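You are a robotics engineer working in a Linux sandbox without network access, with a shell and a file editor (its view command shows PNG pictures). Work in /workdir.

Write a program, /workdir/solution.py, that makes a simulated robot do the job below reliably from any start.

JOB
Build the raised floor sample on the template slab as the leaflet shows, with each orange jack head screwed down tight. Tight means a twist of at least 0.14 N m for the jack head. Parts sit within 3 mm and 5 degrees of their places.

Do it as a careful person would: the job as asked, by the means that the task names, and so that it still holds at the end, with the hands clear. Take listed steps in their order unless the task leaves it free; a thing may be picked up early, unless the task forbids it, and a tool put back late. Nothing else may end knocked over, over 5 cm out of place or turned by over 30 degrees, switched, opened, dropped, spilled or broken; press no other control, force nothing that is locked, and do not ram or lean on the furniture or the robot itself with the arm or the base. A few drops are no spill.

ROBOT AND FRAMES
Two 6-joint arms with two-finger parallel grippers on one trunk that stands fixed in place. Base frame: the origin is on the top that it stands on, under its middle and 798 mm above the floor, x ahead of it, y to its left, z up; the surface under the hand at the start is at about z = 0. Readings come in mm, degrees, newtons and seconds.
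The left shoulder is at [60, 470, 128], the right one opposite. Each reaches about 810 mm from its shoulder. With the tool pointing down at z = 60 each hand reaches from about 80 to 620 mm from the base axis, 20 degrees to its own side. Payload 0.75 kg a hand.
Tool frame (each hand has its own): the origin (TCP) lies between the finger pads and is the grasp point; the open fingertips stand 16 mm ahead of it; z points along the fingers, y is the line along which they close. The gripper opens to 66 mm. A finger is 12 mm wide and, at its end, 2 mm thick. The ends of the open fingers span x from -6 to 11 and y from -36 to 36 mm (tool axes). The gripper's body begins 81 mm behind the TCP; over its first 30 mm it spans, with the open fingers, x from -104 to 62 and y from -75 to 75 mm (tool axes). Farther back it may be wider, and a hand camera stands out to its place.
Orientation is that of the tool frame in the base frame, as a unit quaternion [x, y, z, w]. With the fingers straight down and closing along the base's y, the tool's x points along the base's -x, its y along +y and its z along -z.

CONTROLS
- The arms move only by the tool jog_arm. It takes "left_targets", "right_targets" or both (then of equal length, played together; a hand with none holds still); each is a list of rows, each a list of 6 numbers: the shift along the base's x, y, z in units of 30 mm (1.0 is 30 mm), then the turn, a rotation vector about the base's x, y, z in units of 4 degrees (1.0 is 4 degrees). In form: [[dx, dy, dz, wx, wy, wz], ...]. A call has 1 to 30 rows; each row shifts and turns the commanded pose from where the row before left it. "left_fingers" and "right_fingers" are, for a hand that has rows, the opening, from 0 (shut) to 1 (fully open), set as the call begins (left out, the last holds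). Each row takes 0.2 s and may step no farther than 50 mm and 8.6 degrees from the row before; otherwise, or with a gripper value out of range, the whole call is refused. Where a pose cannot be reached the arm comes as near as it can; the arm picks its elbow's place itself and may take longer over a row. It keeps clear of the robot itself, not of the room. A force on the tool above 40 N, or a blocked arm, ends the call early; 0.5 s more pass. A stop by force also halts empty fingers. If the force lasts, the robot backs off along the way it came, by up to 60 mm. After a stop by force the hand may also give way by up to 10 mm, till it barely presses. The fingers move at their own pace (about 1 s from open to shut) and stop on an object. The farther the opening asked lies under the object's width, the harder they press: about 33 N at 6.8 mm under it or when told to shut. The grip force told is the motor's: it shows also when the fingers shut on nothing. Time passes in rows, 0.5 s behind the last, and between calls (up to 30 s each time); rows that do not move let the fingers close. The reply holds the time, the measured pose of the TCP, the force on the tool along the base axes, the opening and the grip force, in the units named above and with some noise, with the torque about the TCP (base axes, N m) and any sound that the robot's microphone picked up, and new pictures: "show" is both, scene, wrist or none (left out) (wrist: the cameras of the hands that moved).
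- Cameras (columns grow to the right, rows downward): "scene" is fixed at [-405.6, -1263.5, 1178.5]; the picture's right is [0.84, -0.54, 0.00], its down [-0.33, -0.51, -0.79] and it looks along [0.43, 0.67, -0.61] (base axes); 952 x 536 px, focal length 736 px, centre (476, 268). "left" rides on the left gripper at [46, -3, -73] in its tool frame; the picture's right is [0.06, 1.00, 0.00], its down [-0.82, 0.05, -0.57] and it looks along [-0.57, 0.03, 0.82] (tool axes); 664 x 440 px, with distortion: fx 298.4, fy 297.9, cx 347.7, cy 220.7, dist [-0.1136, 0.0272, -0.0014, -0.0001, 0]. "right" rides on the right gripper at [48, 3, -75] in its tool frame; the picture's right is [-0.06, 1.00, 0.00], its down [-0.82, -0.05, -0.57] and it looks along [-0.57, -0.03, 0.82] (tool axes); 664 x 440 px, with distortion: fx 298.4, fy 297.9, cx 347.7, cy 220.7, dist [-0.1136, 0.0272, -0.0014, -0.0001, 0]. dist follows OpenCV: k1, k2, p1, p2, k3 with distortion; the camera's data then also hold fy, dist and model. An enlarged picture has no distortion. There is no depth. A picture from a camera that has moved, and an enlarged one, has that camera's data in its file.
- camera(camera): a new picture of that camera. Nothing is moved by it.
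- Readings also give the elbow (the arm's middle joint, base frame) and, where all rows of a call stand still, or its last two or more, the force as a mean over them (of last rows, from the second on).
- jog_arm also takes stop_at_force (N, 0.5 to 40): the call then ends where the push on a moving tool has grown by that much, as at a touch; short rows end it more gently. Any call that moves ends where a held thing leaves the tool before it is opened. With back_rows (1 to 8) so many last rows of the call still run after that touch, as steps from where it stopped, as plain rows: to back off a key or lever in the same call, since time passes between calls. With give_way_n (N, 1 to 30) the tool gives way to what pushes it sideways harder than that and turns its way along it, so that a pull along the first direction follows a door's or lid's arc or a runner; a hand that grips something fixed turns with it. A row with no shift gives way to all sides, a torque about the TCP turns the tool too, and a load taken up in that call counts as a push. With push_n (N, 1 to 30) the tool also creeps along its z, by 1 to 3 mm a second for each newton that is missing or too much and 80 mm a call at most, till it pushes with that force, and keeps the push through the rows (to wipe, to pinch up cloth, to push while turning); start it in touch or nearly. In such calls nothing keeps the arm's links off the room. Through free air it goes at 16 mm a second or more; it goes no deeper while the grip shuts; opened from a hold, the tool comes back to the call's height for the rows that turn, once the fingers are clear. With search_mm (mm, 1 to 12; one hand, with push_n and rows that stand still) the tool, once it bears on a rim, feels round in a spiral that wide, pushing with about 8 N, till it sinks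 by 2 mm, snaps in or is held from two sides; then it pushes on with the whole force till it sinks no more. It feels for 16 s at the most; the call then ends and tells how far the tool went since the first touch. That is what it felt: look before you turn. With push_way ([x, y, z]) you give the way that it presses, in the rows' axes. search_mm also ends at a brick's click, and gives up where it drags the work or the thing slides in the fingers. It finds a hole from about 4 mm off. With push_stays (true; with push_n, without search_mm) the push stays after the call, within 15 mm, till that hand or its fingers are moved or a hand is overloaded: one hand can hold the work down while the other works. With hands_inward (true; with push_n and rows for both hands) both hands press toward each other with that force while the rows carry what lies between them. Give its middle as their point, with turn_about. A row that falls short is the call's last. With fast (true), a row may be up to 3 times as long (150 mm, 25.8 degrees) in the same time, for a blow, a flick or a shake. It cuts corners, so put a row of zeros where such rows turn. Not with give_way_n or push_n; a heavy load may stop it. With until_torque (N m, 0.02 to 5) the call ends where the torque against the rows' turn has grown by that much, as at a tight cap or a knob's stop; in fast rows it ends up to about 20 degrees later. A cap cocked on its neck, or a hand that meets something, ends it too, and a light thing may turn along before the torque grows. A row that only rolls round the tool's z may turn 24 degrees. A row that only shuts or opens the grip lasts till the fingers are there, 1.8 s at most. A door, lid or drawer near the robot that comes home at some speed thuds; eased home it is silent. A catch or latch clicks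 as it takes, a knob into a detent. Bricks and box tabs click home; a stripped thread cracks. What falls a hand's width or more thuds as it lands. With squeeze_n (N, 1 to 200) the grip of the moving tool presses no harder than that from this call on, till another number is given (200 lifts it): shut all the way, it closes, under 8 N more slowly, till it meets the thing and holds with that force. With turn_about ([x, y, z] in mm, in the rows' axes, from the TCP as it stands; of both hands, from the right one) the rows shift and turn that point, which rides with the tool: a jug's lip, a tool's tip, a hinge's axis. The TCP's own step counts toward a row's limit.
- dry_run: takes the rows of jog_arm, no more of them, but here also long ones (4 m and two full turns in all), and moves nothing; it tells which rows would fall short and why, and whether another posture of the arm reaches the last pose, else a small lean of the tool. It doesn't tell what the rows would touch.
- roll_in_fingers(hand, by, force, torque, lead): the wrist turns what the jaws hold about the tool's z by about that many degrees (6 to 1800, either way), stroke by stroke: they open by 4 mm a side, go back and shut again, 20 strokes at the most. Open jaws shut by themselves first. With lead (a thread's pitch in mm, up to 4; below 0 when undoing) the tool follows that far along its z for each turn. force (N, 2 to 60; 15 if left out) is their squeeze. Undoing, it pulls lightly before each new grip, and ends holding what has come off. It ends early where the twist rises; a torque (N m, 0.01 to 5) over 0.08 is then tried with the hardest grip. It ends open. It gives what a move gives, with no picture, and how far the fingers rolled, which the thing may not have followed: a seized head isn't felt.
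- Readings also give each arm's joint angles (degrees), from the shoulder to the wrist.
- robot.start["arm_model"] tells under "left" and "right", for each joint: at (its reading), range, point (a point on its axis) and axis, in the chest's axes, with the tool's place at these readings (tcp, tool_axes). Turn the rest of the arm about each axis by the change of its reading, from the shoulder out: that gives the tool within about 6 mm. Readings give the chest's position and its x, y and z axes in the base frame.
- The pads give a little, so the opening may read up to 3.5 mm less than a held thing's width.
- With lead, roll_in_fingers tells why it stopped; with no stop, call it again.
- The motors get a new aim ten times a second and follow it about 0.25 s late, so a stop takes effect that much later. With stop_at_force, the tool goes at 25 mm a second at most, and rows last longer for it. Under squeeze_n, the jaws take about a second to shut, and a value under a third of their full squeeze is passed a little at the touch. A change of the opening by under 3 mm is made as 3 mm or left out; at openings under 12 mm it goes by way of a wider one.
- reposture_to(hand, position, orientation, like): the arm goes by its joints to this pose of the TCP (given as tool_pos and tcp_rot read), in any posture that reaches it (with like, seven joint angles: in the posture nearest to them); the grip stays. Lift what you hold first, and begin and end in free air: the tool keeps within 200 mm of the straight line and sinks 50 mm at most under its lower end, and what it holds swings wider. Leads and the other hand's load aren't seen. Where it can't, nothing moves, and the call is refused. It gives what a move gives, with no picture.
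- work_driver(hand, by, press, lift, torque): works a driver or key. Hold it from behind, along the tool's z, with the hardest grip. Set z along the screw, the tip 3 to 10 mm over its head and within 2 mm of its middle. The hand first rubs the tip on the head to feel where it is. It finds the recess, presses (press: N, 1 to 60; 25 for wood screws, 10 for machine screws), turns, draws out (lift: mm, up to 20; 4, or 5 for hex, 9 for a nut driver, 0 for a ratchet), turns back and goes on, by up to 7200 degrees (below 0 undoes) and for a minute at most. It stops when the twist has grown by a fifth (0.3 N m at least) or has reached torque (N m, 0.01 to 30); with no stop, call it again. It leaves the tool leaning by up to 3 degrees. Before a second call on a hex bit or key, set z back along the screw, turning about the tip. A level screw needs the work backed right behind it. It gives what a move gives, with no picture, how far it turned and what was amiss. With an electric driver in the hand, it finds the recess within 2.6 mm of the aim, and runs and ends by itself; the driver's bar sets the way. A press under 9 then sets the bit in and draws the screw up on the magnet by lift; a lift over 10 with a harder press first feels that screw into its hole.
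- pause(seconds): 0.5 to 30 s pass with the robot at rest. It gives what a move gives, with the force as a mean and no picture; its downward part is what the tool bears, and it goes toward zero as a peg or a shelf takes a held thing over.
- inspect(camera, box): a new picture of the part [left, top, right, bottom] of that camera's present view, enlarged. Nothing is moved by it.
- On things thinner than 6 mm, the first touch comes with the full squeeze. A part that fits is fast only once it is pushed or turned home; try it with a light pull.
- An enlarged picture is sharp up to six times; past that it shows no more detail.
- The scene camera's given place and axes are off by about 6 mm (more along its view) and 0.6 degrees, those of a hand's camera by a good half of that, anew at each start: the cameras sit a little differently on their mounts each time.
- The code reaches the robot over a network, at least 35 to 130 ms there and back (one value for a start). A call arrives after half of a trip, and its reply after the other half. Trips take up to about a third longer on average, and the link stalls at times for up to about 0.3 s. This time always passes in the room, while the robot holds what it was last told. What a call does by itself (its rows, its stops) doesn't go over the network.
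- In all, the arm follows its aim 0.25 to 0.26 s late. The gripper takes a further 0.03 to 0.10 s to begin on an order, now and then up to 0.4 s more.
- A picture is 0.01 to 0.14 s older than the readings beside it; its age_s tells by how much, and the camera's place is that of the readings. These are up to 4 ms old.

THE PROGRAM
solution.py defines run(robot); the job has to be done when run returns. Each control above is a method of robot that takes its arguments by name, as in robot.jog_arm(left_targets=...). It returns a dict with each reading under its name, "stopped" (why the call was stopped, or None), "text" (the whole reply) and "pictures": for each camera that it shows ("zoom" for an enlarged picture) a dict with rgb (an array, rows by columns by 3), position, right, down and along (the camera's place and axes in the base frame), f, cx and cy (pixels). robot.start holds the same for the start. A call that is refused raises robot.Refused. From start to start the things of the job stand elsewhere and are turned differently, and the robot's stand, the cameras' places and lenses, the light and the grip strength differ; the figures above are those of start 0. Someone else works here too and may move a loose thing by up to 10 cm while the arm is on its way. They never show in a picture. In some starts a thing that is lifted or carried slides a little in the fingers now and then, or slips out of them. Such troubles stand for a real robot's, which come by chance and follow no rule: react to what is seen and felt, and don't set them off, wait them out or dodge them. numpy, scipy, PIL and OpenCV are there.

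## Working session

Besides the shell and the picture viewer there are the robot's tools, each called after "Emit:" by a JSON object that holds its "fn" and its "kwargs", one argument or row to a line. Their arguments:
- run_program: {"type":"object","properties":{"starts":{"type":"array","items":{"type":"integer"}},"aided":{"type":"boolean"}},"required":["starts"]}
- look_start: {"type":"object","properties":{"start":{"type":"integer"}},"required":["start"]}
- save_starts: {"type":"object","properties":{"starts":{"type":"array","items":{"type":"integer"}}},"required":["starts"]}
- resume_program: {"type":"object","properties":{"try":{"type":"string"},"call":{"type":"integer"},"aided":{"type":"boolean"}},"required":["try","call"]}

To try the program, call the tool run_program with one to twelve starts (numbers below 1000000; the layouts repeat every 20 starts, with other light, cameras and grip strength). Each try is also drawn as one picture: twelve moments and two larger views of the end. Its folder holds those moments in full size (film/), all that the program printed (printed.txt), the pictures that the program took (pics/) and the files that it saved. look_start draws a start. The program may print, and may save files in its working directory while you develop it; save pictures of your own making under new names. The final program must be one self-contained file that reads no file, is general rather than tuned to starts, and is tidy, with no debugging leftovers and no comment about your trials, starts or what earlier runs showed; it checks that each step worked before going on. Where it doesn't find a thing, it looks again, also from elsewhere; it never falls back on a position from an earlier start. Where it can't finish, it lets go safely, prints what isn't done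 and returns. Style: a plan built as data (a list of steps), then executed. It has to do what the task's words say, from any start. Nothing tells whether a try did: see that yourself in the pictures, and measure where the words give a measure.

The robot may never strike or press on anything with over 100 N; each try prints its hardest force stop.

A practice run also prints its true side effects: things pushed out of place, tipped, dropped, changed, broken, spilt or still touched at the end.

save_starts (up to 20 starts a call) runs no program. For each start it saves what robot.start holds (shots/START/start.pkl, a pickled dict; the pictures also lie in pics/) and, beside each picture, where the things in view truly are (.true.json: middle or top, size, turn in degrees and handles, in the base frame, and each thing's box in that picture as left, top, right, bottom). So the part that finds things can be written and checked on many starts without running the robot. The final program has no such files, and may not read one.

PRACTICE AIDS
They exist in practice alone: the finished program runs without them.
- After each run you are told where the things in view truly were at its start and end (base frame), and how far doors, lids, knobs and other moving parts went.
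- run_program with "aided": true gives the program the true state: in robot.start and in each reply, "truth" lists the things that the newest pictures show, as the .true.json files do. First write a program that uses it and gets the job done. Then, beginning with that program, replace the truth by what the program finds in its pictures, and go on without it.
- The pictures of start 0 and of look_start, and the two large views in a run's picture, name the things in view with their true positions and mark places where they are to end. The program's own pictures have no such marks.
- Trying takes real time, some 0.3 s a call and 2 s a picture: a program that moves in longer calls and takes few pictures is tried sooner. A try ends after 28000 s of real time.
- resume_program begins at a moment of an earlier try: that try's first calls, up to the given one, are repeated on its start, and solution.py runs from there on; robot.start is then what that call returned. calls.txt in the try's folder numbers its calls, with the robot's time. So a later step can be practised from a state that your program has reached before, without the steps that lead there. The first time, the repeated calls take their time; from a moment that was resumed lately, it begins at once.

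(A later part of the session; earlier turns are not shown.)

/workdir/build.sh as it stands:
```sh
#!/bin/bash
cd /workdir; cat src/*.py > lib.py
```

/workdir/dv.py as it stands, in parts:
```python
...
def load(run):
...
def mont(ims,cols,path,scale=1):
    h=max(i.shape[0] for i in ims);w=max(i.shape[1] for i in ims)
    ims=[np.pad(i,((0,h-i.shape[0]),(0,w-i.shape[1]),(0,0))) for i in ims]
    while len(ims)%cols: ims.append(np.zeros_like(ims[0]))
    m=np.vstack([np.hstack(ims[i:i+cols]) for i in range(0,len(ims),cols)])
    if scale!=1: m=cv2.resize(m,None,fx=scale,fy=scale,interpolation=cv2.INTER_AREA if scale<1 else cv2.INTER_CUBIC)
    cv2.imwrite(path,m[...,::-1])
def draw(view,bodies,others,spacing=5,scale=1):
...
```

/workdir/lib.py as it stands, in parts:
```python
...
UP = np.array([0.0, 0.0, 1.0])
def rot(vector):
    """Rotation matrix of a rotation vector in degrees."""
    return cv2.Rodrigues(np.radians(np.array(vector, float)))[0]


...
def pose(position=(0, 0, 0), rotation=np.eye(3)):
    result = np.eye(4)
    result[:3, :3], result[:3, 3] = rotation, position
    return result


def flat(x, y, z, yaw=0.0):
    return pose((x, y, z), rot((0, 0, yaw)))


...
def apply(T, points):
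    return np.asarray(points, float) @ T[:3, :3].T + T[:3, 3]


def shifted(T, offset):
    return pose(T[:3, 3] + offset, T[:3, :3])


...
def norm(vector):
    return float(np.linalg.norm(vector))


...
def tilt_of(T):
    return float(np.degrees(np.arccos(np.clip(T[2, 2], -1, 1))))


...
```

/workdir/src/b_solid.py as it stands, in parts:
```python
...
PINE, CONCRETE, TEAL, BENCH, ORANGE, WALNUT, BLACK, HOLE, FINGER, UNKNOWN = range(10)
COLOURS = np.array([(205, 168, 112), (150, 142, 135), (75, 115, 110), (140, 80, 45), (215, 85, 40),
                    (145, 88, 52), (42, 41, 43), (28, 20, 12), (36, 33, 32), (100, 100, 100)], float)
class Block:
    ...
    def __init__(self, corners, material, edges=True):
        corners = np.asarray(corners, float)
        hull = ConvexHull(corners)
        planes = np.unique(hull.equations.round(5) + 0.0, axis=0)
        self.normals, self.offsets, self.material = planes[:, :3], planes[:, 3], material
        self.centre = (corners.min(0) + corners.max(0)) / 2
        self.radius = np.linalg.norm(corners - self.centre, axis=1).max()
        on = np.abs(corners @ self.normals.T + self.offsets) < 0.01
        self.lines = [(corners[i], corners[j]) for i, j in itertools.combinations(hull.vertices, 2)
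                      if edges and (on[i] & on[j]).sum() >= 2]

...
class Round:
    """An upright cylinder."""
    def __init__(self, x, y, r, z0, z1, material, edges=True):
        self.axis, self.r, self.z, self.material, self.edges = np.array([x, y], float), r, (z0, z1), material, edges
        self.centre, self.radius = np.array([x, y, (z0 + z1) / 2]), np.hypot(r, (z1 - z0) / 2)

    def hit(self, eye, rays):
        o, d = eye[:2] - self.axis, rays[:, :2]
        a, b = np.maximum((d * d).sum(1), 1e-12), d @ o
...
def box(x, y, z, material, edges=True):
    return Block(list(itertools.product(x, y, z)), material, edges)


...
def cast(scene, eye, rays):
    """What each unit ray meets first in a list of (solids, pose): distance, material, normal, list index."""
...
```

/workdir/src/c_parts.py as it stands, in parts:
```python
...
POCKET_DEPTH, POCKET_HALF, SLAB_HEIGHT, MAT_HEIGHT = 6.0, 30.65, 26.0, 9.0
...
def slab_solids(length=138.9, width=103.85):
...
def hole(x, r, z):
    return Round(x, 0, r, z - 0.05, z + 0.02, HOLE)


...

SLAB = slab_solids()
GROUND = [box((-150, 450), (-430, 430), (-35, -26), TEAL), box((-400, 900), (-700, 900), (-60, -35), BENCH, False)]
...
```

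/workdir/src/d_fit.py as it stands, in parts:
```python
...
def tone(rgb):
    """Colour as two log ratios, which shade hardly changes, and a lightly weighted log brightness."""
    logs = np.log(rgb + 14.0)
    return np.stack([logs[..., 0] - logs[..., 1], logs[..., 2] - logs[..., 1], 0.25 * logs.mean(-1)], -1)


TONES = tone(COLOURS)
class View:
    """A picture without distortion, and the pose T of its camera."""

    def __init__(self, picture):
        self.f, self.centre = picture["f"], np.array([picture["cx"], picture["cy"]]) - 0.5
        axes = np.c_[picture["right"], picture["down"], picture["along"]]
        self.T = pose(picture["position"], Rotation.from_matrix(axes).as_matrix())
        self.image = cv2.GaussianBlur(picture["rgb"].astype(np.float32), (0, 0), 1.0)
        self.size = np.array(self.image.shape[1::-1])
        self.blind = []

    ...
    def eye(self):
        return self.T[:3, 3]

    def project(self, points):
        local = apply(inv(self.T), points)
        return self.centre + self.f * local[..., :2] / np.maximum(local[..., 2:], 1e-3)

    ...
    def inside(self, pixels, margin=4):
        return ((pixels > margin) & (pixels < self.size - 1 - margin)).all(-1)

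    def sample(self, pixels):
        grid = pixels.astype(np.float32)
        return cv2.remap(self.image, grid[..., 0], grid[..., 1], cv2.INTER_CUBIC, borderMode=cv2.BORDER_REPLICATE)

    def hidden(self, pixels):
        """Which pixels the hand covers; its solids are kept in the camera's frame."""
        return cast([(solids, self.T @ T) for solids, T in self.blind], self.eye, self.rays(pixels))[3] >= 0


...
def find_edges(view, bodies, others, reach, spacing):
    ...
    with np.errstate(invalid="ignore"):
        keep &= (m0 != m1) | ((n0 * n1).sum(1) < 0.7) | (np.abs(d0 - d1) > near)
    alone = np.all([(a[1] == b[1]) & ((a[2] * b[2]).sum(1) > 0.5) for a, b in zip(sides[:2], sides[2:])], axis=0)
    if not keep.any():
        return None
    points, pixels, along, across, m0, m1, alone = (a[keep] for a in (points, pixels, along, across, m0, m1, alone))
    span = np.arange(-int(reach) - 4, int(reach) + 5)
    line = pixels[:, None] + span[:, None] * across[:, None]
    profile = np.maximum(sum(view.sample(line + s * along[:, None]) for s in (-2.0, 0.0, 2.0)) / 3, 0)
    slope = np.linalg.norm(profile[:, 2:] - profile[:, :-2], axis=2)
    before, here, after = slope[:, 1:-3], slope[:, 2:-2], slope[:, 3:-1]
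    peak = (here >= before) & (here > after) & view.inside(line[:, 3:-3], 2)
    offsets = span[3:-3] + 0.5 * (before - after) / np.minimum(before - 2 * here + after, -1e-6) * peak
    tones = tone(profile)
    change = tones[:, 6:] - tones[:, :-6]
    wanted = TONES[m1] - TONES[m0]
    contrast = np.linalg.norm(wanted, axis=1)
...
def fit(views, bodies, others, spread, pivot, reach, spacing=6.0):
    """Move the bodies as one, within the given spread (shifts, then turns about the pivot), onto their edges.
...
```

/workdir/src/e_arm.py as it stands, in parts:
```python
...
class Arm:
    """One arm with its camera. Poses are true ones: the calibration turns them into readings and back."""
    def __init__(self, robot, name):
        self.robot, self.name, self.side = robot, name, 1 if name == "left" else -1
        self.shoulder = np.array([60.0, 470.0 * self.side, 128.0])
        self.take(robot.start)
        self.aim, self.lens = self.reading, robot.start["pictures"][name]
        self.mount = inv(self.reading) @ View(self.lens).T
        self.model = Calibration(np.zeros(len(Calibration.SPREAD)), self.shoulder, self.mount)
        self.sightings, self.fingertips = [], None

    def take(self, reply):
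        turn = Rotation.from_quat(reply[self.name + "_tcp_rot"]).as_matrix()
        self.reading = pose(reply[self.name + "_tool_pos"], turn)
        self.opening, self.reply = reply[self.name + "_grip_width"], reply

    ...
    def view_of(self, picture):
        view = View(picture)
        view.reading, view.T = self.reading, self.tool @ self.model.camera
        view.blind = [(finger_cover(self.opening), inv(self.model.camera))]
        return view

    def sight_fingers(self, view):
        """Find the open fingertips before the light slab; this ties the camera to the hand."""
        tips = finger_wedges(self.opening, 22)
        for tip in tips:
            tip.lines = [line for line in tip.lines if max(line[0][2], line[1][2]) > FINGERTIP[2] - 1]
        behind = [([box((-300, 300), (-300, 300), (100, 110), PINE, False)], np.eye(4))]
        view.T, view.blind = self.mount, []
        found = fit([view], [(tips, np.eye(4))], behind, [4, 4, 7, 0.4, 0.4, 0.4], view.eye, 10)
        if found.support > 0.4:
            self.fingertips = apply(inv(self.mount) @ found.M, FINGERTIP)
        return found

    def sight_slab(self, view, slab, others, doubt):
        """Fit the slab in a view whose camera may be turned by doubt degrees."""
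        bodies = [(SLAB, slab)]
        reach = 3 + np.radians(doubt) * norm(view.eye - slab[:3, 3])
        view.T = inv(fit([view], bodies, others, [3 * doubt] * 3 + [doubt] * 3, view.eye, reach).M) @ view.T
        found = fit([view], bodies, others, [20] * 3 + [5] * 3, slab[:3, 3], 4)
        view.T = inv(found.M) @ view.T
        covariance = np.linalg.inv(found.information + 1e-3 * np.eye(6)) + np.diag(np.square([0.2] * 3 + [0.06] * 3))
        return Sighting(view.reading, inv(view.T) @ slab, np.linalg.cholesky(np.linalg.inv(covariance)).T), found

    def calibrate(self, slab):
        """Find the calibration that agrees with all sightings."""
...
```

View /workdir/v/m.png

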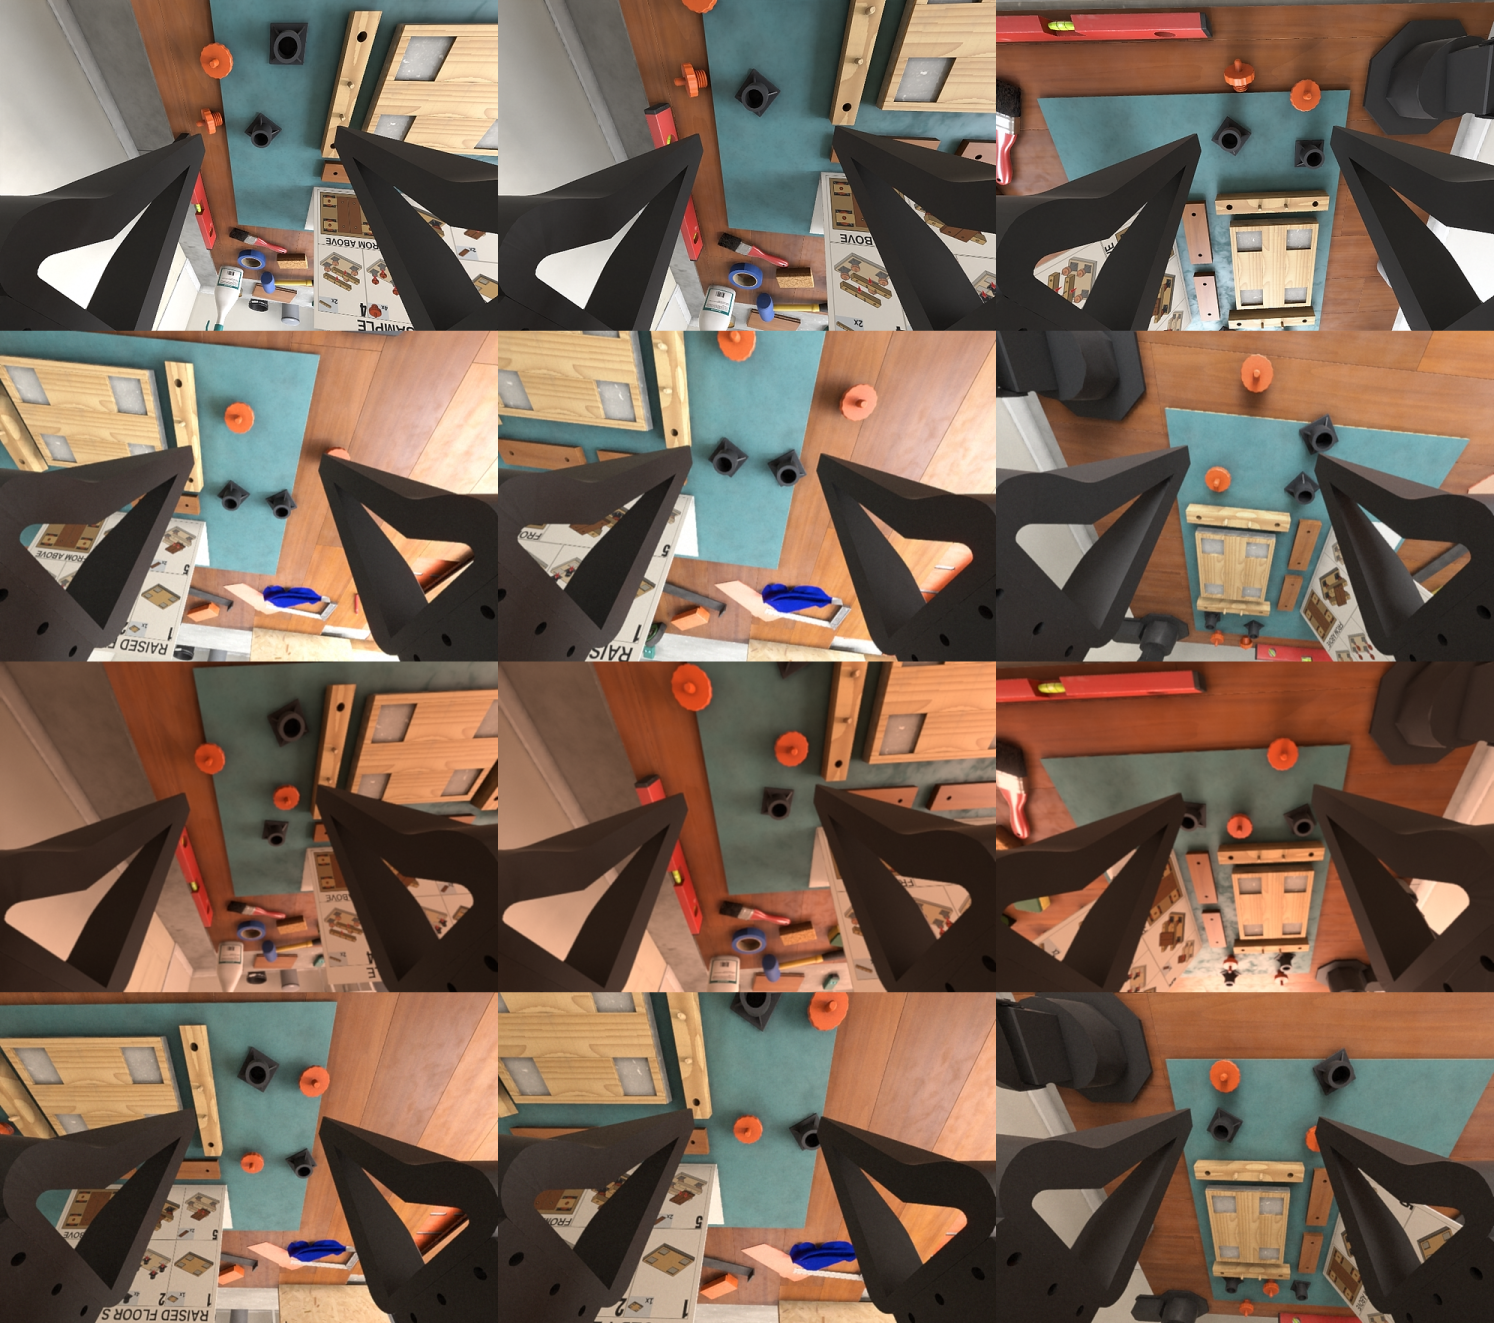

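```bash
cd /workdir && cp -r src src_old
python3 - <<'EOF'
import re
p='/workdir/src/b_solid.py';s=open(p).read()
s=s.replace("""        corners = np.asarray(corners, float)
        hull = ConvexHull(corners)
""","""        self.corners = corners = np.asarray(corners, float)
        hull = ConvexHull(corners)
""")
s=s.replace("""        self.centre, self.radius = np.array([x, y, (z0 + z1) / 2]), np.hypot(r, (z1 - z0) / 2)
""","""        self.centre, self.radius = np.array([x, y, (z0 + z1) / 2]), np.hypot(r, (z1 - z0) / 2)
        self.corners = np.array([(x + r * np.cos(a), y + r * np.sin(a), z) for a in np.arange(16) * np.pi / 8
                                 for z in self.z])
""")
open(p,'w').write(s)
p='/workdir/src/c_parts.py';s=open(p).read()
i=s.index('SLAB = slab_solids()')
s=s[:i]+'''@dataclass(eq=False)
class Kind:
    """A kind of thing: how it looks, how it may lie and how it is handled."""
    name: str
    solids: list
    material: int
    symmetry: float             # a turn about its own z that leaves it as it was
    face: float                 # the height of its broadest outline
    tumbles: tuple = ()         # turns that bring it from upright into its other resting poses
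    width: float = 0.0          # between the fingers
    hold: float = 0.0           # the height at which it is taken ...
    pad: tuple = (0, 0, 0)      # ... by this point of the fingers
    offsets: tuple = (0,)       # how far from its middle it may be taken
    depth: float = 0.0          # how far it slides into its seat

    def __post_init__(self):
        self.corners = np.vstack([solid.corners for solid in self.solids])
        self.middle = (self.corners.min(0) + self.corners.max(0)) / 2
        self.radius = np.linalg.norm(self.corners - self.middle, axis=1).max()
        self.turns = [flat(0, 0, 0, yaw) for yaw in np.arange(0, 360, self.symmetry)]

    def resting(self, tumble=(0, 0, 0), yaw=0.0):
        """Its pose when it lies on z = 0 with its middle over the origin."""
        R = rot((0, 0, yaw)) @ rot(tumble)
        return pose(np.r_[-(R @ self.middle)[:2], -(self.corners @ R[2]).min()], R)


SLAB = Kind("slab", slab_solids(), PINE, symmetry=180, face=SLAB_HEIGHT)
FOOT = Kind("jack foot", [box((-30, 30), (-30, 30), (0, 4), BLACK), Round(0, 0, 21, 4, 39.8, BLACK),
                          hole(0, 15.2, 39.8)],
            BLACK, symmetry=90, face=10, tumbles=((0, 104, 0), (0, 180, 0)), width=41, hold=26, depth=POCKET_DEPTH)
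HEAD = Kind("jack head", [Round(0, 0, 13.3, 1, 20.5, ORANGE), Round(0, 0, 26, 20.5, 34, ORANGE),
                          Round(0, 0, 6, 34, 49, ORANGE)],
            ORANGE, symmetry=30, face=28, tumbles=((0, 57, 0), (0, 90, 0), (0, 138, 0)), width=51.5, hold=27, depth=7)
BATTEN = Kind("batten", [box((-125, 125), (-18, 18), (0, 29.6), PINE)] + [hole(x, 6.75, 29.6) for x in (-95, 95)]
              + [Round(x, 0, 4, 29.6, 42.6, PINE, False) for x in (-28.5, 28.5)],
              PINE, symmetry=180, face=22, tumbles=((90, 0, 0),), width=35.5, hold=17, pad=(2, 0, 4),
              offsets=(0, -15), depth=18)
BOARD = Kind("floorboard", [box((-88, 88), (-27.5, 27.5), (0, 14.6), WALNUT)] + [hole(x, 4.4, 14.6) for x in (-60, 60)],
             WALNUT, symmetry=180, face=12, width=54, hold=11, pad=(4, 0, 12), offsets=(0, -15, -30), depth=15)

# What the slab lies on and the leaflet that stands behind it, in the slab's frame.
GROUND = [box((-150, 450), (-430, 430), (-35, -26), TEAL), box((-400, 900), (-700, 900), (-60, -35), BENCH, False)]
LEAFLET = [box((243 + 0.4 * z, 440), (-210, 210), (-26, z - 6), UNKNOWN, False) for z in range(0, 260, 20)]
'''
open(p,'w').write(s)
p='/workdir/src/d_fit.py';s=open(p).read()
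s=s.replace("def __init__(self, picture):","def __init__(self, picture, gains=1.0):")
s=s.replace('cv2.GaussianBlur(picture["rgb"].astype(np.float32), (0, 0), 1.0)','cv2.GaussianBlur((picture["rgb"] * gains).astype(np.float32), (0, 0), 1.0)')
s=s.replace("""        return cv2.remap(self.image, grid[..., 0], grid[..., 1], cv2.INTER_CUBIC, borderMode=cv2.BORDER_REPLICATE)
""","""        colours = cv2.remap(self.image, grid[..., 0], grid[..., 1], cv2.INTER_CUBIC, borderMode=cv2.BORDER_REPLICATE)
        return np.maximum(colours, 0)
""")
s=s.replace("profile = np.maximum(sum(view.sample(line + s * along[:, None]) for s in (-2.0, 0.0, 2.0)) / 3, 0)","profile = sum(view.sample(line + s * along[:, None]) for s in (-2.0, 0.0, 2.0)) / 3")
open(p,'w').write(s)
p='/workdir/src/e_arm.py';s=open(p).read()
s=s.replace("bodies = [(SLAB, slab)]","bodies = [(SLAB.solids, slab)]")
s=s.replace("self.sightings, self.fingertips = [], None","self.sightings, self.fingertips, self.gains = [], None, np.ones(3)")
s=s.replace("view = View(picture)\n","view = View(picture, self.gains)\n")
s=s.replace('''    def sight_fingers(self, view):''','''    def balance(self, view, slab):
        """Set the camera's colour gains so that the slab's top has the colour of pine."""
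        pixels = view.project(apply(slab, [(x, y, 0) for x in range(-90, 91, 12) for y in range(-54, 55, 12)]))
        pixels = pixels[view.inside(pixels) & ~view.hidden(pixels)]
        if len(pixels) > 20:
            gains = self.gains * COLOURS[PINE] / np.median(view.sample(pixels[None])[0] + 1, axis=0)
            self.gains = gains / gains.mean()

    def sight_fingers(self, view):''')
open(p,'w').write(s)
EOF
cat > src/d_find.py <<'EOF'
EOF
rm src/d_find.py
cat > src/d_search.py <<'EOF'


# ---------------------------------------------------------------- finding things in a picture

CELL = 2.5
TABLE = np.array([(150.0, -720.0), (720.0, 720.0)])


def paint(canvas, low, points, value):
    """Fill the outline of the points on a map whose first cell lies at low."""
    cells = np.round((points[:, 1::-1] - low[::-1]) / CELL * 8).astype(np.int32)
    cv2.fillConvexPoly(canvas, cv2.convexHull(cells), float(value), shift=3)


class Relief:
    """The heights of some bodies over the table, each grown sideways by the margin."""

    def __init__(self, bodies, margin=0.0):
        self.heights = np.zeros(((TABLE[1] - TABLE[0]) / CELL).astype(int), np.float32)
        for corners in sorted((apply(T, solid.corners) for solids, T in bodies for solid in solids),
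                              key=lambda corners: corners[:, 2].max()):
            paint(self.heights, TABLE[0], corners, corners[:, 2].max())
        size = 2 * int(margin / CELL) + 1
        self.heights = cv2.dilate(self.heights, cv2.getStructuringElement(cv2.MORPH_ELLIPSE, (size, size)))

    def under(self, points):
        cells = np.clip(np.round((points[..., :2] - TABLE[0]) / CELL), 0, np.array(self.heights.shape) - 1).astype(int)
        return self.heights[cells[..., 0], cells[..., 1]]

    def clearance(self, points):
        return float((points[..., 2] - self.under(points)).min())


def evidence(view, material, known, low, high, level):
    """A map of the view on a level: which way the colour comes nearer to the material's, and how near it is."""
    grid = np.stack(np.meshgrid(*(np.arange(a, b, CELL) for a, b in zip(low, high)), [level], indexing="ij"), -1)
    pixels = view.project(grid[:, :, 0])
    unlike = np.linalg.norm(tone(view.sample(np.clip(pixels, -1, 2000))) - TONES[material], axis=2)
    slope = -np.dstack(np.gradient(cv2.GaussianBlur(unlike, (0, 0), 0.8)))
    slope /= np.linalg.norm(slope, axis=2, keepdims=True) + 0.02
    coarse = pixels[::2, ::2].reshape(-1, 2)
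    free = view.inside(coarse)
    free[free] = ~view.hidden(coarse[free]) & (cast(known, view.eye, view.rays(coarse[free]))[3] < 0)
    free = np.kron(free.reshape(pixels[::2, ::2].shape[:2]), np.ones((2, 2)))[:len(pixels), :pixels.shape[1], None]
    return (np.dstack([slope, np.clip(1.5 - unlike / 0.4, -1, 1)]) * free).astype(np.float32)


def stencil(kind, T, eye, level, centre, half):
    """What the evidence around the centre is like if a thing of the kind lies at T."""
    mask = np.zeros((2 * half + 1, 2 * half + 1), np.float32)
    for solid in kind.solids:
        rays = apply(T, solid.corners) - eye
        paint(mask, centre[:2] - half * CELL, eye + rays * (level - eye[2]) / rays[:, 2:], 1)
    slope = np.dstack(np.gradient(cv2.GaussianBlur(mask, (0, 0), 0.8)))
    return np.dstack([0.7 * slope / np.linalg.norm(slope, axis=2).sum(), 0.3 * mask / mask.sum()]).astype(np.float32)


@dataclass
class Find:
    T: np.ndarray
    likeness: float
    support: float = 0.0

    @property
    def score(self):
        return (self.likeness + 2 * self.support) / 3


def search(view, kind, known, ground, area=TABLE, most=4):
    """Find things of a kind within the area. The known bodies are passed over; the ground bears things."""
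    step = min(np.degrees(8 / kind.radius), 20)
    yaws = np.arange(0, kind.symmetry - step / 2, step)
    half, play, level = int(1.3 * kind.radius / CELL) + 3, 8, MAT_HEIGHT + kind.face
    low = area[0] - (half + play) * CELL
    field = evidence(view, kind.material, known, low, area[1] + (half + play) * CELL, level)
    relief = Relief(known + ground)

    def place(cell):
        return np.r_[low + CELL * np.array(cell), level]

    def alighted(T, centre):
        """The resting pose T on the line of sight through the centre, as low as the things under it allow."""
        core = kind.middle + 0.3 * (kind.corners - kind.middle)
        for z in (0.0, *np.unique(relief.heights)):
            position = view.eye + (centre - view.eye) * (z + kind.face - view.eye[2]) / (level - view.eye[2])
            there = shifted(T, np.r_[position[:2], z])
            if relief.under(apply(there, core)).max() <= z:
                break
        return there

    def matched(T, cell):
        patch = field[cell[0] - half - play:cell[0] + half + play + 1, cell[1] - half - play:cell[1] + half + play + 1]
        scores = cv2.matchTemplate(patch, stencil(kind, alighted(T, place(cell)), view.eye, level, place(cell), half),
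                                   cv2.TM_CCORR)
        best = np.unravel_index(scores.argmax(), scores.shape)
        return Find(alighted(T, place(np.add(cell, best) - play)), float(scores.max()))

    def fitted(find):
        spin = 0.01 if kind is HEAD and tilt_of(find.T) < 1 else 8
        middle = apply(find.T, kind.middle)
        found = fit([view], [(kind.solids, find.T)], known + ground, [6, 6, 4, 3, 3, spin], middle, 9, 4)
        return Find(found.M @ find.T, find.likeness, found.support * min(found.count / 15, 1))

    blurred = cv2.GaussianBlur(field, (0, 0), 1.0)
    rough = np.max([cv2.matchTemplate(blurred, stencil(kind, kind.resting(yaw=yaw), UP * 1e5, 0, np.zeros(3), half),
                                      cv2.TM_CCORR) for yaw in yaws], axis=0)[play:-play, play:-play]
    peaks = np.argwhere((rough == ndimage.maximum_filter(rough, int(kind.radius / CELL))) & (rough > 0.22))
    finds = []
    for cell in sorted(peaks, key=lambda cell: -rough[tuple(cell)])[:most]:
        ways = [[kind.resting(yaw=yaw) for yaw in yaws]]
        ways += [[kind.resting(tumble, yaw) for yaw in np.arange(0, 360, step)] for tumble in kind.tumbles]
        guesses = [max((matched(T, cell + half + play) for T in way), key=lambda find: find.likeness) for way in ways]
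        enough = max(0.35, max(guess.likeness for guess in guesses) - 0.1)
        tried = [fitted(guess) for guess in guesses if guess.likeness > enough]
        if tried:
            finds.append(max(tried, key=lambda find: find.score))
    return sorted(finds, key=lambda find: -find.score)
EOF
./build.sh; cat > t21.py <<'EOF'
from dv import *; from lib import *
import time,sys
np.set_printoptions(suppress=True,precision=1,linewidth=170)
class Fake:
    def __init__(s,start): s.start=start
KIND={'jack foot':FOOT,'jack head':HEAD,'pine batten':BATTEN,'drilled floorboard':BOARD}
def setup(run):
    L,P=load(run);arms={}
    for h in('right','left'):
        p=[p for p in P if p['cam']==h][0]
        st=dict(p['read']);st['pictures']={h:p};arms[h]=Arm(Fake(st),h)
    tr={}
    for l in L:
        for t in l[3].get('truth',[]): tr[(t['name'],tuple(t['centre']))]=t
    return L,P,arms,list(tr.values())
def view(arms,p):
    a=arms[p['cam']];a.take(p['read']);return a.view_of(p)
def prep(s):
    L,P,arms,tr=setup('runs/006_start%d'%s)
    c=[t for t in tr if t['name']=='template slab'][0]['centre'];S=flat(c[0],c[1],35)
    for h,a in arms.items():
        Q=[p for p in P if p['cam']==h];a.sight_fingers(view(arms,Q[2]));a.calibrate(S)
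        for i in(0,1,3,4,5):
            v=view(arms,Q[i]);sg,f=a.sight_slab(v,S,[(GROUND,S)],5 if i==0 else 2);a.sightings.append(sg);a.calibrate(S)
            if i==0: a.balance(v,S)
    return P,arms,tr,S
if __name__=='__main__':
  for s in map(int,sys.argv[1:]):
    P,arms,tr,S=prep(s);ims=[]
    for h in arms:
        Q=[p for p in P if p['cam']==h]
        for i in(6,7,8):
            v=view(arms,Q[i]);bod=[];t0=time.time();out=[]
            for name,k in KIND.items():
                known=[(LEAFLET,S)]+([(SLAB.solids,S)] if k is BATTEN else [])
                for f in search(v,k,known,[(GROUND,S)]+([] if k is BATTEN else [(SLAB.solids,S)]),most=5):
                    m=apply(f.T,k.middle);t=min([t for t in tr if t['name']==name],key=lambda t:norm(m-t['centre']));e=m-t['centre']
                    out.append('%s%s l%.2f s%.2f t%d %s'%('' if norm(e)<20 else 'FALSE ',name.split()[-1][:4],f.likeness,f.support,tilt_of(f.T),e.round() if norm(e)<20 else m.round()))
                    bod.append((k.solids,f.T))
            print(s,h,i,'%.1fs'%(time.time()-t0),' | '.join(out))
            ims.append(draw(v,bod,[(GROUND,S),(SLAB.solids,S)],4))
    mont(ims,3,'v/d%d.png'%s)
EOF
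python3 t21.py 10 7
```

```text
10 right 6 6.5s foot l0.70 s0.73 t0 [-3. -1. -0.] | FALSE foot l0.63 s0.75 t179 [ 409. -376.   27.] | FALSE foot l0.47 s0.27 t104 [ 406. -429.   34.] | FALSE foot l0.39 s0.23 t108 [ 281. -126.   56.] | FALSE foot l0.42 s0.09 t179 [ 632. -417.   28.] | head l0.85 s0.76 t0 [-2. -0. -1.] | head l0.70 s0.69 t56 [-3.  1.  0.] | FALSE head l0.47 s0.61 t89 [ 516. -209.   35.] | FALSE head l0.45 s0.23 t89 [ 574. -478.   25.] | FALSE head l0.43 s0.07 t137 [ 540. -480.   24.] | batt l0.64 s0.85 t0 [-2. -0. -2.] | FALSE batt l0.47 s0.38 t90 [ 333. -621.   18.] | FALSE batt l0.36 s0.29 t90 [ 741. -527.   18.] | FALSE batt l0.36 s0.13 t88 [ 636. -475.   15.] | FALSE floo l0.50 s0.29 t0 [ 311. -219.   17.] | FALSE floo l0.58 s0.24 t0 [ 339. -562.    8.] | FALSE floo l0.51 s0.03 t0 [ 519. -486.    6.] | FALSE floo l0.53 s0.02 t0 [ 685. -487.    6.] | FALSE floo l0.51 s0.02 t0 [ 597. -486.    6.]
10 right 7 6.6s foot l0.66 s0.70 t0 [-2. -1. -0.] | FALSE foot l0.49 s0.29 t104 [ 415. -427.   34.] | FALSE foot l0.46 s0.20 t103 [ 425. -265.   36.] | FALSE foot l0.44 s0.17 t104 [ 626. -427.   34.] | FALSE foot l0.39 s0.12 t105 [ 400. -135.   57.] | head l0.74 s0.79 t56 [-2.  0.  0.] | FALSE head l0.44 s0.29 t89 [ 428. -508.   27.] | FALSE head l0.41 s0.21 t89 [ 674. -478.   27.] | FALSE head l0.40 s0.18 t89 [ 621. -478.   26.] | FALSE head l0.38 s0.14 t137 [ 335. -555.   24.] | FALSE batt l0.49 s0.68 t1 [ 420. -225.   29.] | FALSE batt l0.41 s0.17 t90 [ 420. -616.   19.] | FALSE batt l0.37 s0.09 t0 [ 432. -722.   20.] | FALSE floo l0.44 s0.41 t3 [415. -96.  41.] | FALSE floo l0.54 s0.31 t0 [ 392. -563.    8.] | FALSE floo l0.47 s0.09 t0 [ 398. -489.    7.] | FALSE floo l0.54 s0.03 t1 [ 714. -487.    7.] | FALSE floo l0.42 s0.01 t0 [ 400. -217.   16.]
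10 right 8 6.7s foot l0.65 s0.73 t0 [-2. -2.  0.] | foot l0.61 s0.73 t178 [  9. -15.  -2.] | FALSE foot l0.45 s0.65 t179 [ 242. -431.   29.] | FALSE foot l0.40 s0.35 t104 [ 399. -152.   61.] | FALSE foot l0.41 s0.12 t102 [ 295. -143.   54.] | head l0.86 s0.79 t1 [-2. -1.  0.] | head l0.75 s0.72 t56 [-2. -1. -1.] | FALSE head l0.50 s0.38 t56 [ 150. -568.   27.] | FALSE head l0.41 s0.14 t56 [ 544. -538.   25.] | FALSE head l0.44 s0.13 t57 [ 496. -484.   25.] | batt l0.76 s0.84 t0 [-2. -0. -1.] | batt l0.45 s0.81 t1 [-1. -4. -1.] | FALSE batt l0.46 s0.40 t4 [526.  17.  33.] | FALSE batt l0.45 s0.04 t1 [185.  77.  19.] | FALSE batt l0.39 s0.00 t0 [ 648. -476.   22.] | floo l0.64 s0.79 t0 [-2. -2. -1.] | floo l0.62 s0.69 t0 [-2. -4. -1.] | FALSE floo l0.66 s0.54 t2 [ 388. -224.   15.] | FALSE floo l0.65 s0.51 t2 [ 305. -224.   16.] | FALSE floo l0.57 s0.06 t0 [ 717. -490.    8.]
10 left 6 6.6s foot l0.78 s0.71 t1 [-1. -1. -2.] | foot l0.75 s0.71 t0 [-1. -2. -2.] | FALSE foot l0.41 s0.27 t105 [277. -96.  62.] | FALSE foot l0.43 s0.20 t103 [276.  86.  61.] | FALSE foot l0.40 s0.11 t1 [259. 116.  53.] | head l0.86 s0.77 t1 [-2. -1. -1.] | FALSE head l0.36 s0.56 t90 [518. 153.  36.] | batt l0.63 s0.83 t0 [-2. -2. -1.] | FALSE batt l0.52 s0.13 t89 [348. 416.  18.] | FALSE batt l0.56 s0.02 t90 [643. 420.  18.] | FALSE batt l0.37 s0.05 t0 [321. 525.  22.] | FALSE batt l0.38 s0.01 t1 [186. 523.  22.] | FALSE floo l0.46 s0.63 t8 [311. 162.  12.] | FALSE floo l0.44 s0.10 t2 [266.  15.  45.] | FALSE floo l0.56 s0.04 t0 [292. 428.   8.] | FALSE floo l0.52 s0.02 t0 [614. 430.   8.] | FALSE floo l0.52 s0.02 t0 [685. 429.   7.]
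10 left 7 6.1s foot l0.79 s0.74 t0 [-1. -0. -2.] | foot l0.77 s0.75 t0 [-2. -1. -1.] | FALSE foot l0.50 s0.14 t1 [403.  60.  51.] | FALSE foot l0.40 s0.05 t0 [403. 111.  55.] | head l0.50 s0.65 t138 [-2.  1.  0.] | FALSE head l0.42 s0.35 t87 [363. 451.  25.] | FALSE head l0.38 s0.25 t89 [362. 444.  24.] | FALSE batt l0.48 s0.63 t1 [423. 164.  30.] | FALSE batt l0.56 s0.02 t0 [643. 416.  22.] | FALSE batt l0.38 s0.08 t89 [391. 522.  18.] | FALSE batt l0.37 s0.02 t90 [318. 521.  17.] | FALSE floo l0.38 s0.50 t6 [388. 161.  12.] | FALSE floo l0.45 s0.23 t1 [415.  17.  45.] | FALSE floo l0.57 s0.05 t0 [368. 427.   7.] | FALSE floo l0.55 s0.03 t0 [689. 429.   8.] | FALSE floo l0.42 s0.02 t0 [315. 489.   7.]
10 left 8 6.4s foot l0.69 s0.74 t0 [-3. -1.  0.] | foot l0.61 s0.69 t103 [-5.  3.  4.] | foot l0.70 s0.26 t0 [-3. -1. -2.] | foot l0.73 s0.18 t0 [-2. -3. -1.] | FALSE foot l0.41 s0.11 t103 [290.  82.  55.] | head l0.86 s0.76 t0 [-3. -1. -2.] | head l0.80 s0.75 t1 [-1.  4.  1.] | head l0.80 s0.75 t1 [-1.  4.  1.] | head l0.78 s0.74 t56 [-3.  8. -2.] | head l0.68 s0.74 t0 [-3.  0. -1.] | batt l0.87 s0.80 t1 [-3. -1. -0.] | batt l0.64 s0.82 t88 [-2. -0. -6.] | FALSE batt l0.50 s0.37 t4 [525. -80.  33.] | FALSE batt l0.53 s0.06 t90 [639. 427.  18.] | FALSE batt l0.48 s0.00 t90 [ 170. -284.   18.] | floo l0.86 s0.58 t0 [-3.  2. -1.] | floo l0.87 s0.55 t0 [-3.  0. -1.] | FALSE floo l0.67 s0.33 t0 [527. -37.  16.] | FALSE floo l0.68 s0.31 t0 [528.  13.  14.] | FALSE floo l0.57 s0.07 t0 [ 539. -491.    6.]
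7 right 6 6.3s foot l0.60 s0.75 t0 [-1. -0. -2.] | foot l0.68 s0.64 t1 [-1. -0. -1.] | FALSE foot l0.54 s0.53 t102 [ 499. -277.   34.] | FALSE foot l0.46 s0.19 t105 [282. -92.  55.] | FALSE foot l0.37 s0.12 t103 [391.  95.  54.] | head l0.86 s0.73 t1 [-1.  0. -1.] | head l0.89 s0.70 t0 [ 0.  1. -2.] | FALSE head l0.40 s0.44 t139 [ 650. -513.   24.] | FALSE head l0.36 s0.15 t89 [ 538. -430.   25.] | FALSE head l0.36 s0.10 t57 [ 497. -434.   24.] | batt l0.55 s0.82 t1 [-1.  0. -1.] | FALSE batt l0.35 s0.36 t89 [ 289. -570.   18.] | FALSE batt l0.41 s0.32 t90 [ 709. -467.   18.] | FALSE batt l0.42 s0.21 t90 [ 752. -575.   20.] | FALSE batt l0.40 s0.09 t89 [ 557. -426.   17.] | FALSE floo l0.56 s0.47 t2 [ 312. -176.   14.] | FALSE floo l0.52 s0.14 t0 [ 301. -513.    8.] | FALSE floo l0.57 s0.02 t1 [ 709. -439.    8.] | FALSE floo l0.55 s0.01 t0 [ 600. -437.    6.] | FALSE floo l0.52 s0.02 t0 [ 462. -443.    8.]
7 right 7 6.1s foot l0.71 s0.76 t0 [-1. -0. -3.] | FALSE foot l0.47 s0.43 t103 [ 503. -280.   36.] | FALSE foot l0.48 s0.32 t104 [ 626. -386.   34.] | FALSE foot l0.48 s0.28 t101 [ 374. -219.   36.] | FALSE foot l0.46 s0.10 t105 [401. -93.  55.] | head l0.91 s0.76 t0 [-2.  0.  0.] | head l0.80 s0.78 t2 [-2.  1.  2.] | FALSE head l0.38 s0.08 t137 [ 587. -432.   24.] | FALSE head l0.35 s0.09 t56 [ 407. -432.   24.] | FALSE head l0.35 s0.08 t90 [ 577. -431.   27.] | batt l0.48 s0.83 t0 [-1. -0. -0.] | FALSE batt l0.41 s0.22 t88 [ 477. -426.   16.] | FALSE batt l0.40 s0.14 t89 [ 555. -426.   17.] | FALSE batt l0.41 s0.14 t89 [ 632. -426.   16.] | FALSE floo l0.48 s0.45 t2 [ 391. -176.   15.] | FALSE floo l0.57 s0.22 t0 [ 362. -513.    7.] | FALSE floo l0.45 s0.25 t2 [415. -49.  41.] | FALSE floo l0.57 s0.03 t1 [ 711. -438.    8.] | FALSE floo l0.48 s0.03 t0 [ 440. -440.    7.]
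7 right 8 6.3s foot l0.51 s0.71 t1 [-2.  0. -2.] | FALSE foot l0.41 s0.22 t0 [403. -86.  49.] | FALSE foot l0.43 s0.12 t103 [ 294. -105.   61.] | FALSE foot l0.53 s0.02 t104 [471. -95.  34.] | FALSE foot l0.38 s0.05 t103 [294.  96.  55.] | head l0.87 s0.80 t0 [-1. -0.  0.] | head l0.79 s0.70 t0 [-2.  0. -2.] | FALSE head l0.44 s0.42 t57 [ 524. -174.   34.] | FALSE head l0.45 s0.15 t137 [ 172. -394.   23.] | batt l0.69 s0.73 t0 [-2. -0. -2.] | batt l0.51 s0.47 t1 [-1. -1. -2.] | FALSE batt l0.58 s0.42 t4 [525. -51.  34.] | FALSE batt l0.52 s0.43 t85 [519.  49.  30.] | FALSE batt l0.52 s0.02 t2 [175. 284.  20.] | floo l0.77 s0.44 t0 [-2. -2. -1.] | floo l0.58 s0.48 t0 [-3. -3. -1.] | FALSE floo l0.65 s0.32 t4 [ 389. -172.   14.] | FALSE floo l0.56 s0.12 t0 [ 524. -440.    7.] | FALSE floo l0.57 s0.06 t0 [ 602. -443.    7.]
7 left 6 6.7s foot l0.78 s0.79 t0 [-2. -1. -2.] | foot l0.69 s0.67 t104 [-9. -2.  3.] | FALSE foot l0.48 s0.14 t102 [276. -50.  62.] | FALSE foot l0.58 s0.07 t0 [283. 112.  50.] | FALSE foot l0.49 s0.03 t103 [479. 249.  34.] | head l0.76 s0.76 t0 [-1.  1. -3.] | head l0.83 s0.71 t87 [-0.  1. -0.] | FALSE head l0.42 s0.49 t0 [521. 200.  33.] | batt l0.80 s0.82 t0 [-2. -0. -1.] | FALSE batt l0.54 s0.07 t89 [678. 465.  17.] | FALSE batt l0.38 s0.07 t0 [318. 462.  21.] | FALSE batt l0.35 s0.01 t0 [312. 713.  21.] | FALSE floo l0.46 s0.35 t2 [311. 217.  14.] | FALSE floo l0.44 s0.36 t0 [395. 218.  15.] | FALSE floo l0.51 s0.05 t0 [281. 478.   7.] | FALSE floo l0.45 s0.08 t1 [259.  66.  42.] | FALSE floo l0.51 s0.02 t0 [683. 481.   8.]
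7 left 7 5.8s foot l0.50 s0.77 t1 [-3. -0.  0.] | foot l0.45 s0.79 t1 [-3. -1. -2.] | FALSE foot l0.43 s0.20 t1 [404. -76.  47.] | FALSE foot l0.57 s0.04 t0 [405. 115.  48.] | FALSE foot l0.44 s0.10 t103 [478. 249.  34.] | head l0.88 s0.74 t0 [-1. -0. -2.] | head l0.55 s0.71 t0 [-3.  2. -3.] | FALSE batt l0.58 s0.51 t82 [419. 223.  31.] | FALSE batt l0.47 s0.09 t88 [691. 466.  17.] | FALSE batt l0.35 s0.02 t1 [390. 570.  21.] | FALSE floo l0.46 s0.33 t2 [386. 214.  16.] | FALSE floo l0.41 s0.26 t0 [342.  77.  45.] | FALSE floo l0.46 s0.21 t1 [415.  68.  44.] | FALSE floo l0.51 s0.04 t0 [377. 477.   6.] | FALSE floo l0.48 s0.01 t0 [692. 476.   6.]
7 left 8 6.9s foot l0.79 s0.75 t0 [-2.  0. -1.] | foot l0.80 s0.75 t0 [-3. -1. -1.] | foot l0.74 s0.37 t0 [-2.  1. -1.] | FALSE foot l0.49 s0.31 t104 [399. 141.  61.] | FALSE foot l0.48 s0.16 t0 [283. 110.  50.] | head l0.85 s0.80 t1 [-3.  0. -1.] | head l0.85 s0.74 t0 [-1.  2. -1.] | head l0.79 s0.73 t0 [-0.  3. -0.] | FALSE head l0.48 s0.53 t89 [523.  -7.  35.] | FALSE head l0.52 s0.49 t137 [521.  89.  34.] | batt l0.88 s0.81 t0 [-2. -0. -0.] | batt l0.65 s0.74 t89 [-1. -1. -5.] | FALSE batt l0.47 s0.36 t5 [525. -26.  35.] | FALSE batt l0.37 s0.18 t89 [ 476. -391.   30.] | FALSE batt l0.54 s0.01 t0 [628. 473.  22.] | floo l0.85 s0.54 t0 [-2.  0. -1.] | FALSE floo l0.63 s0.53 t10 [388. 207.  13.] | FALSE floo l0.60 s0.50 t10 [304. 207.  13.] | FALSE floo l0.58 s0.07 t0 [ 588. -445.    7.] | FALSE floo l0.57 s0.06 t0 [ 533. -445.    7.]
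```

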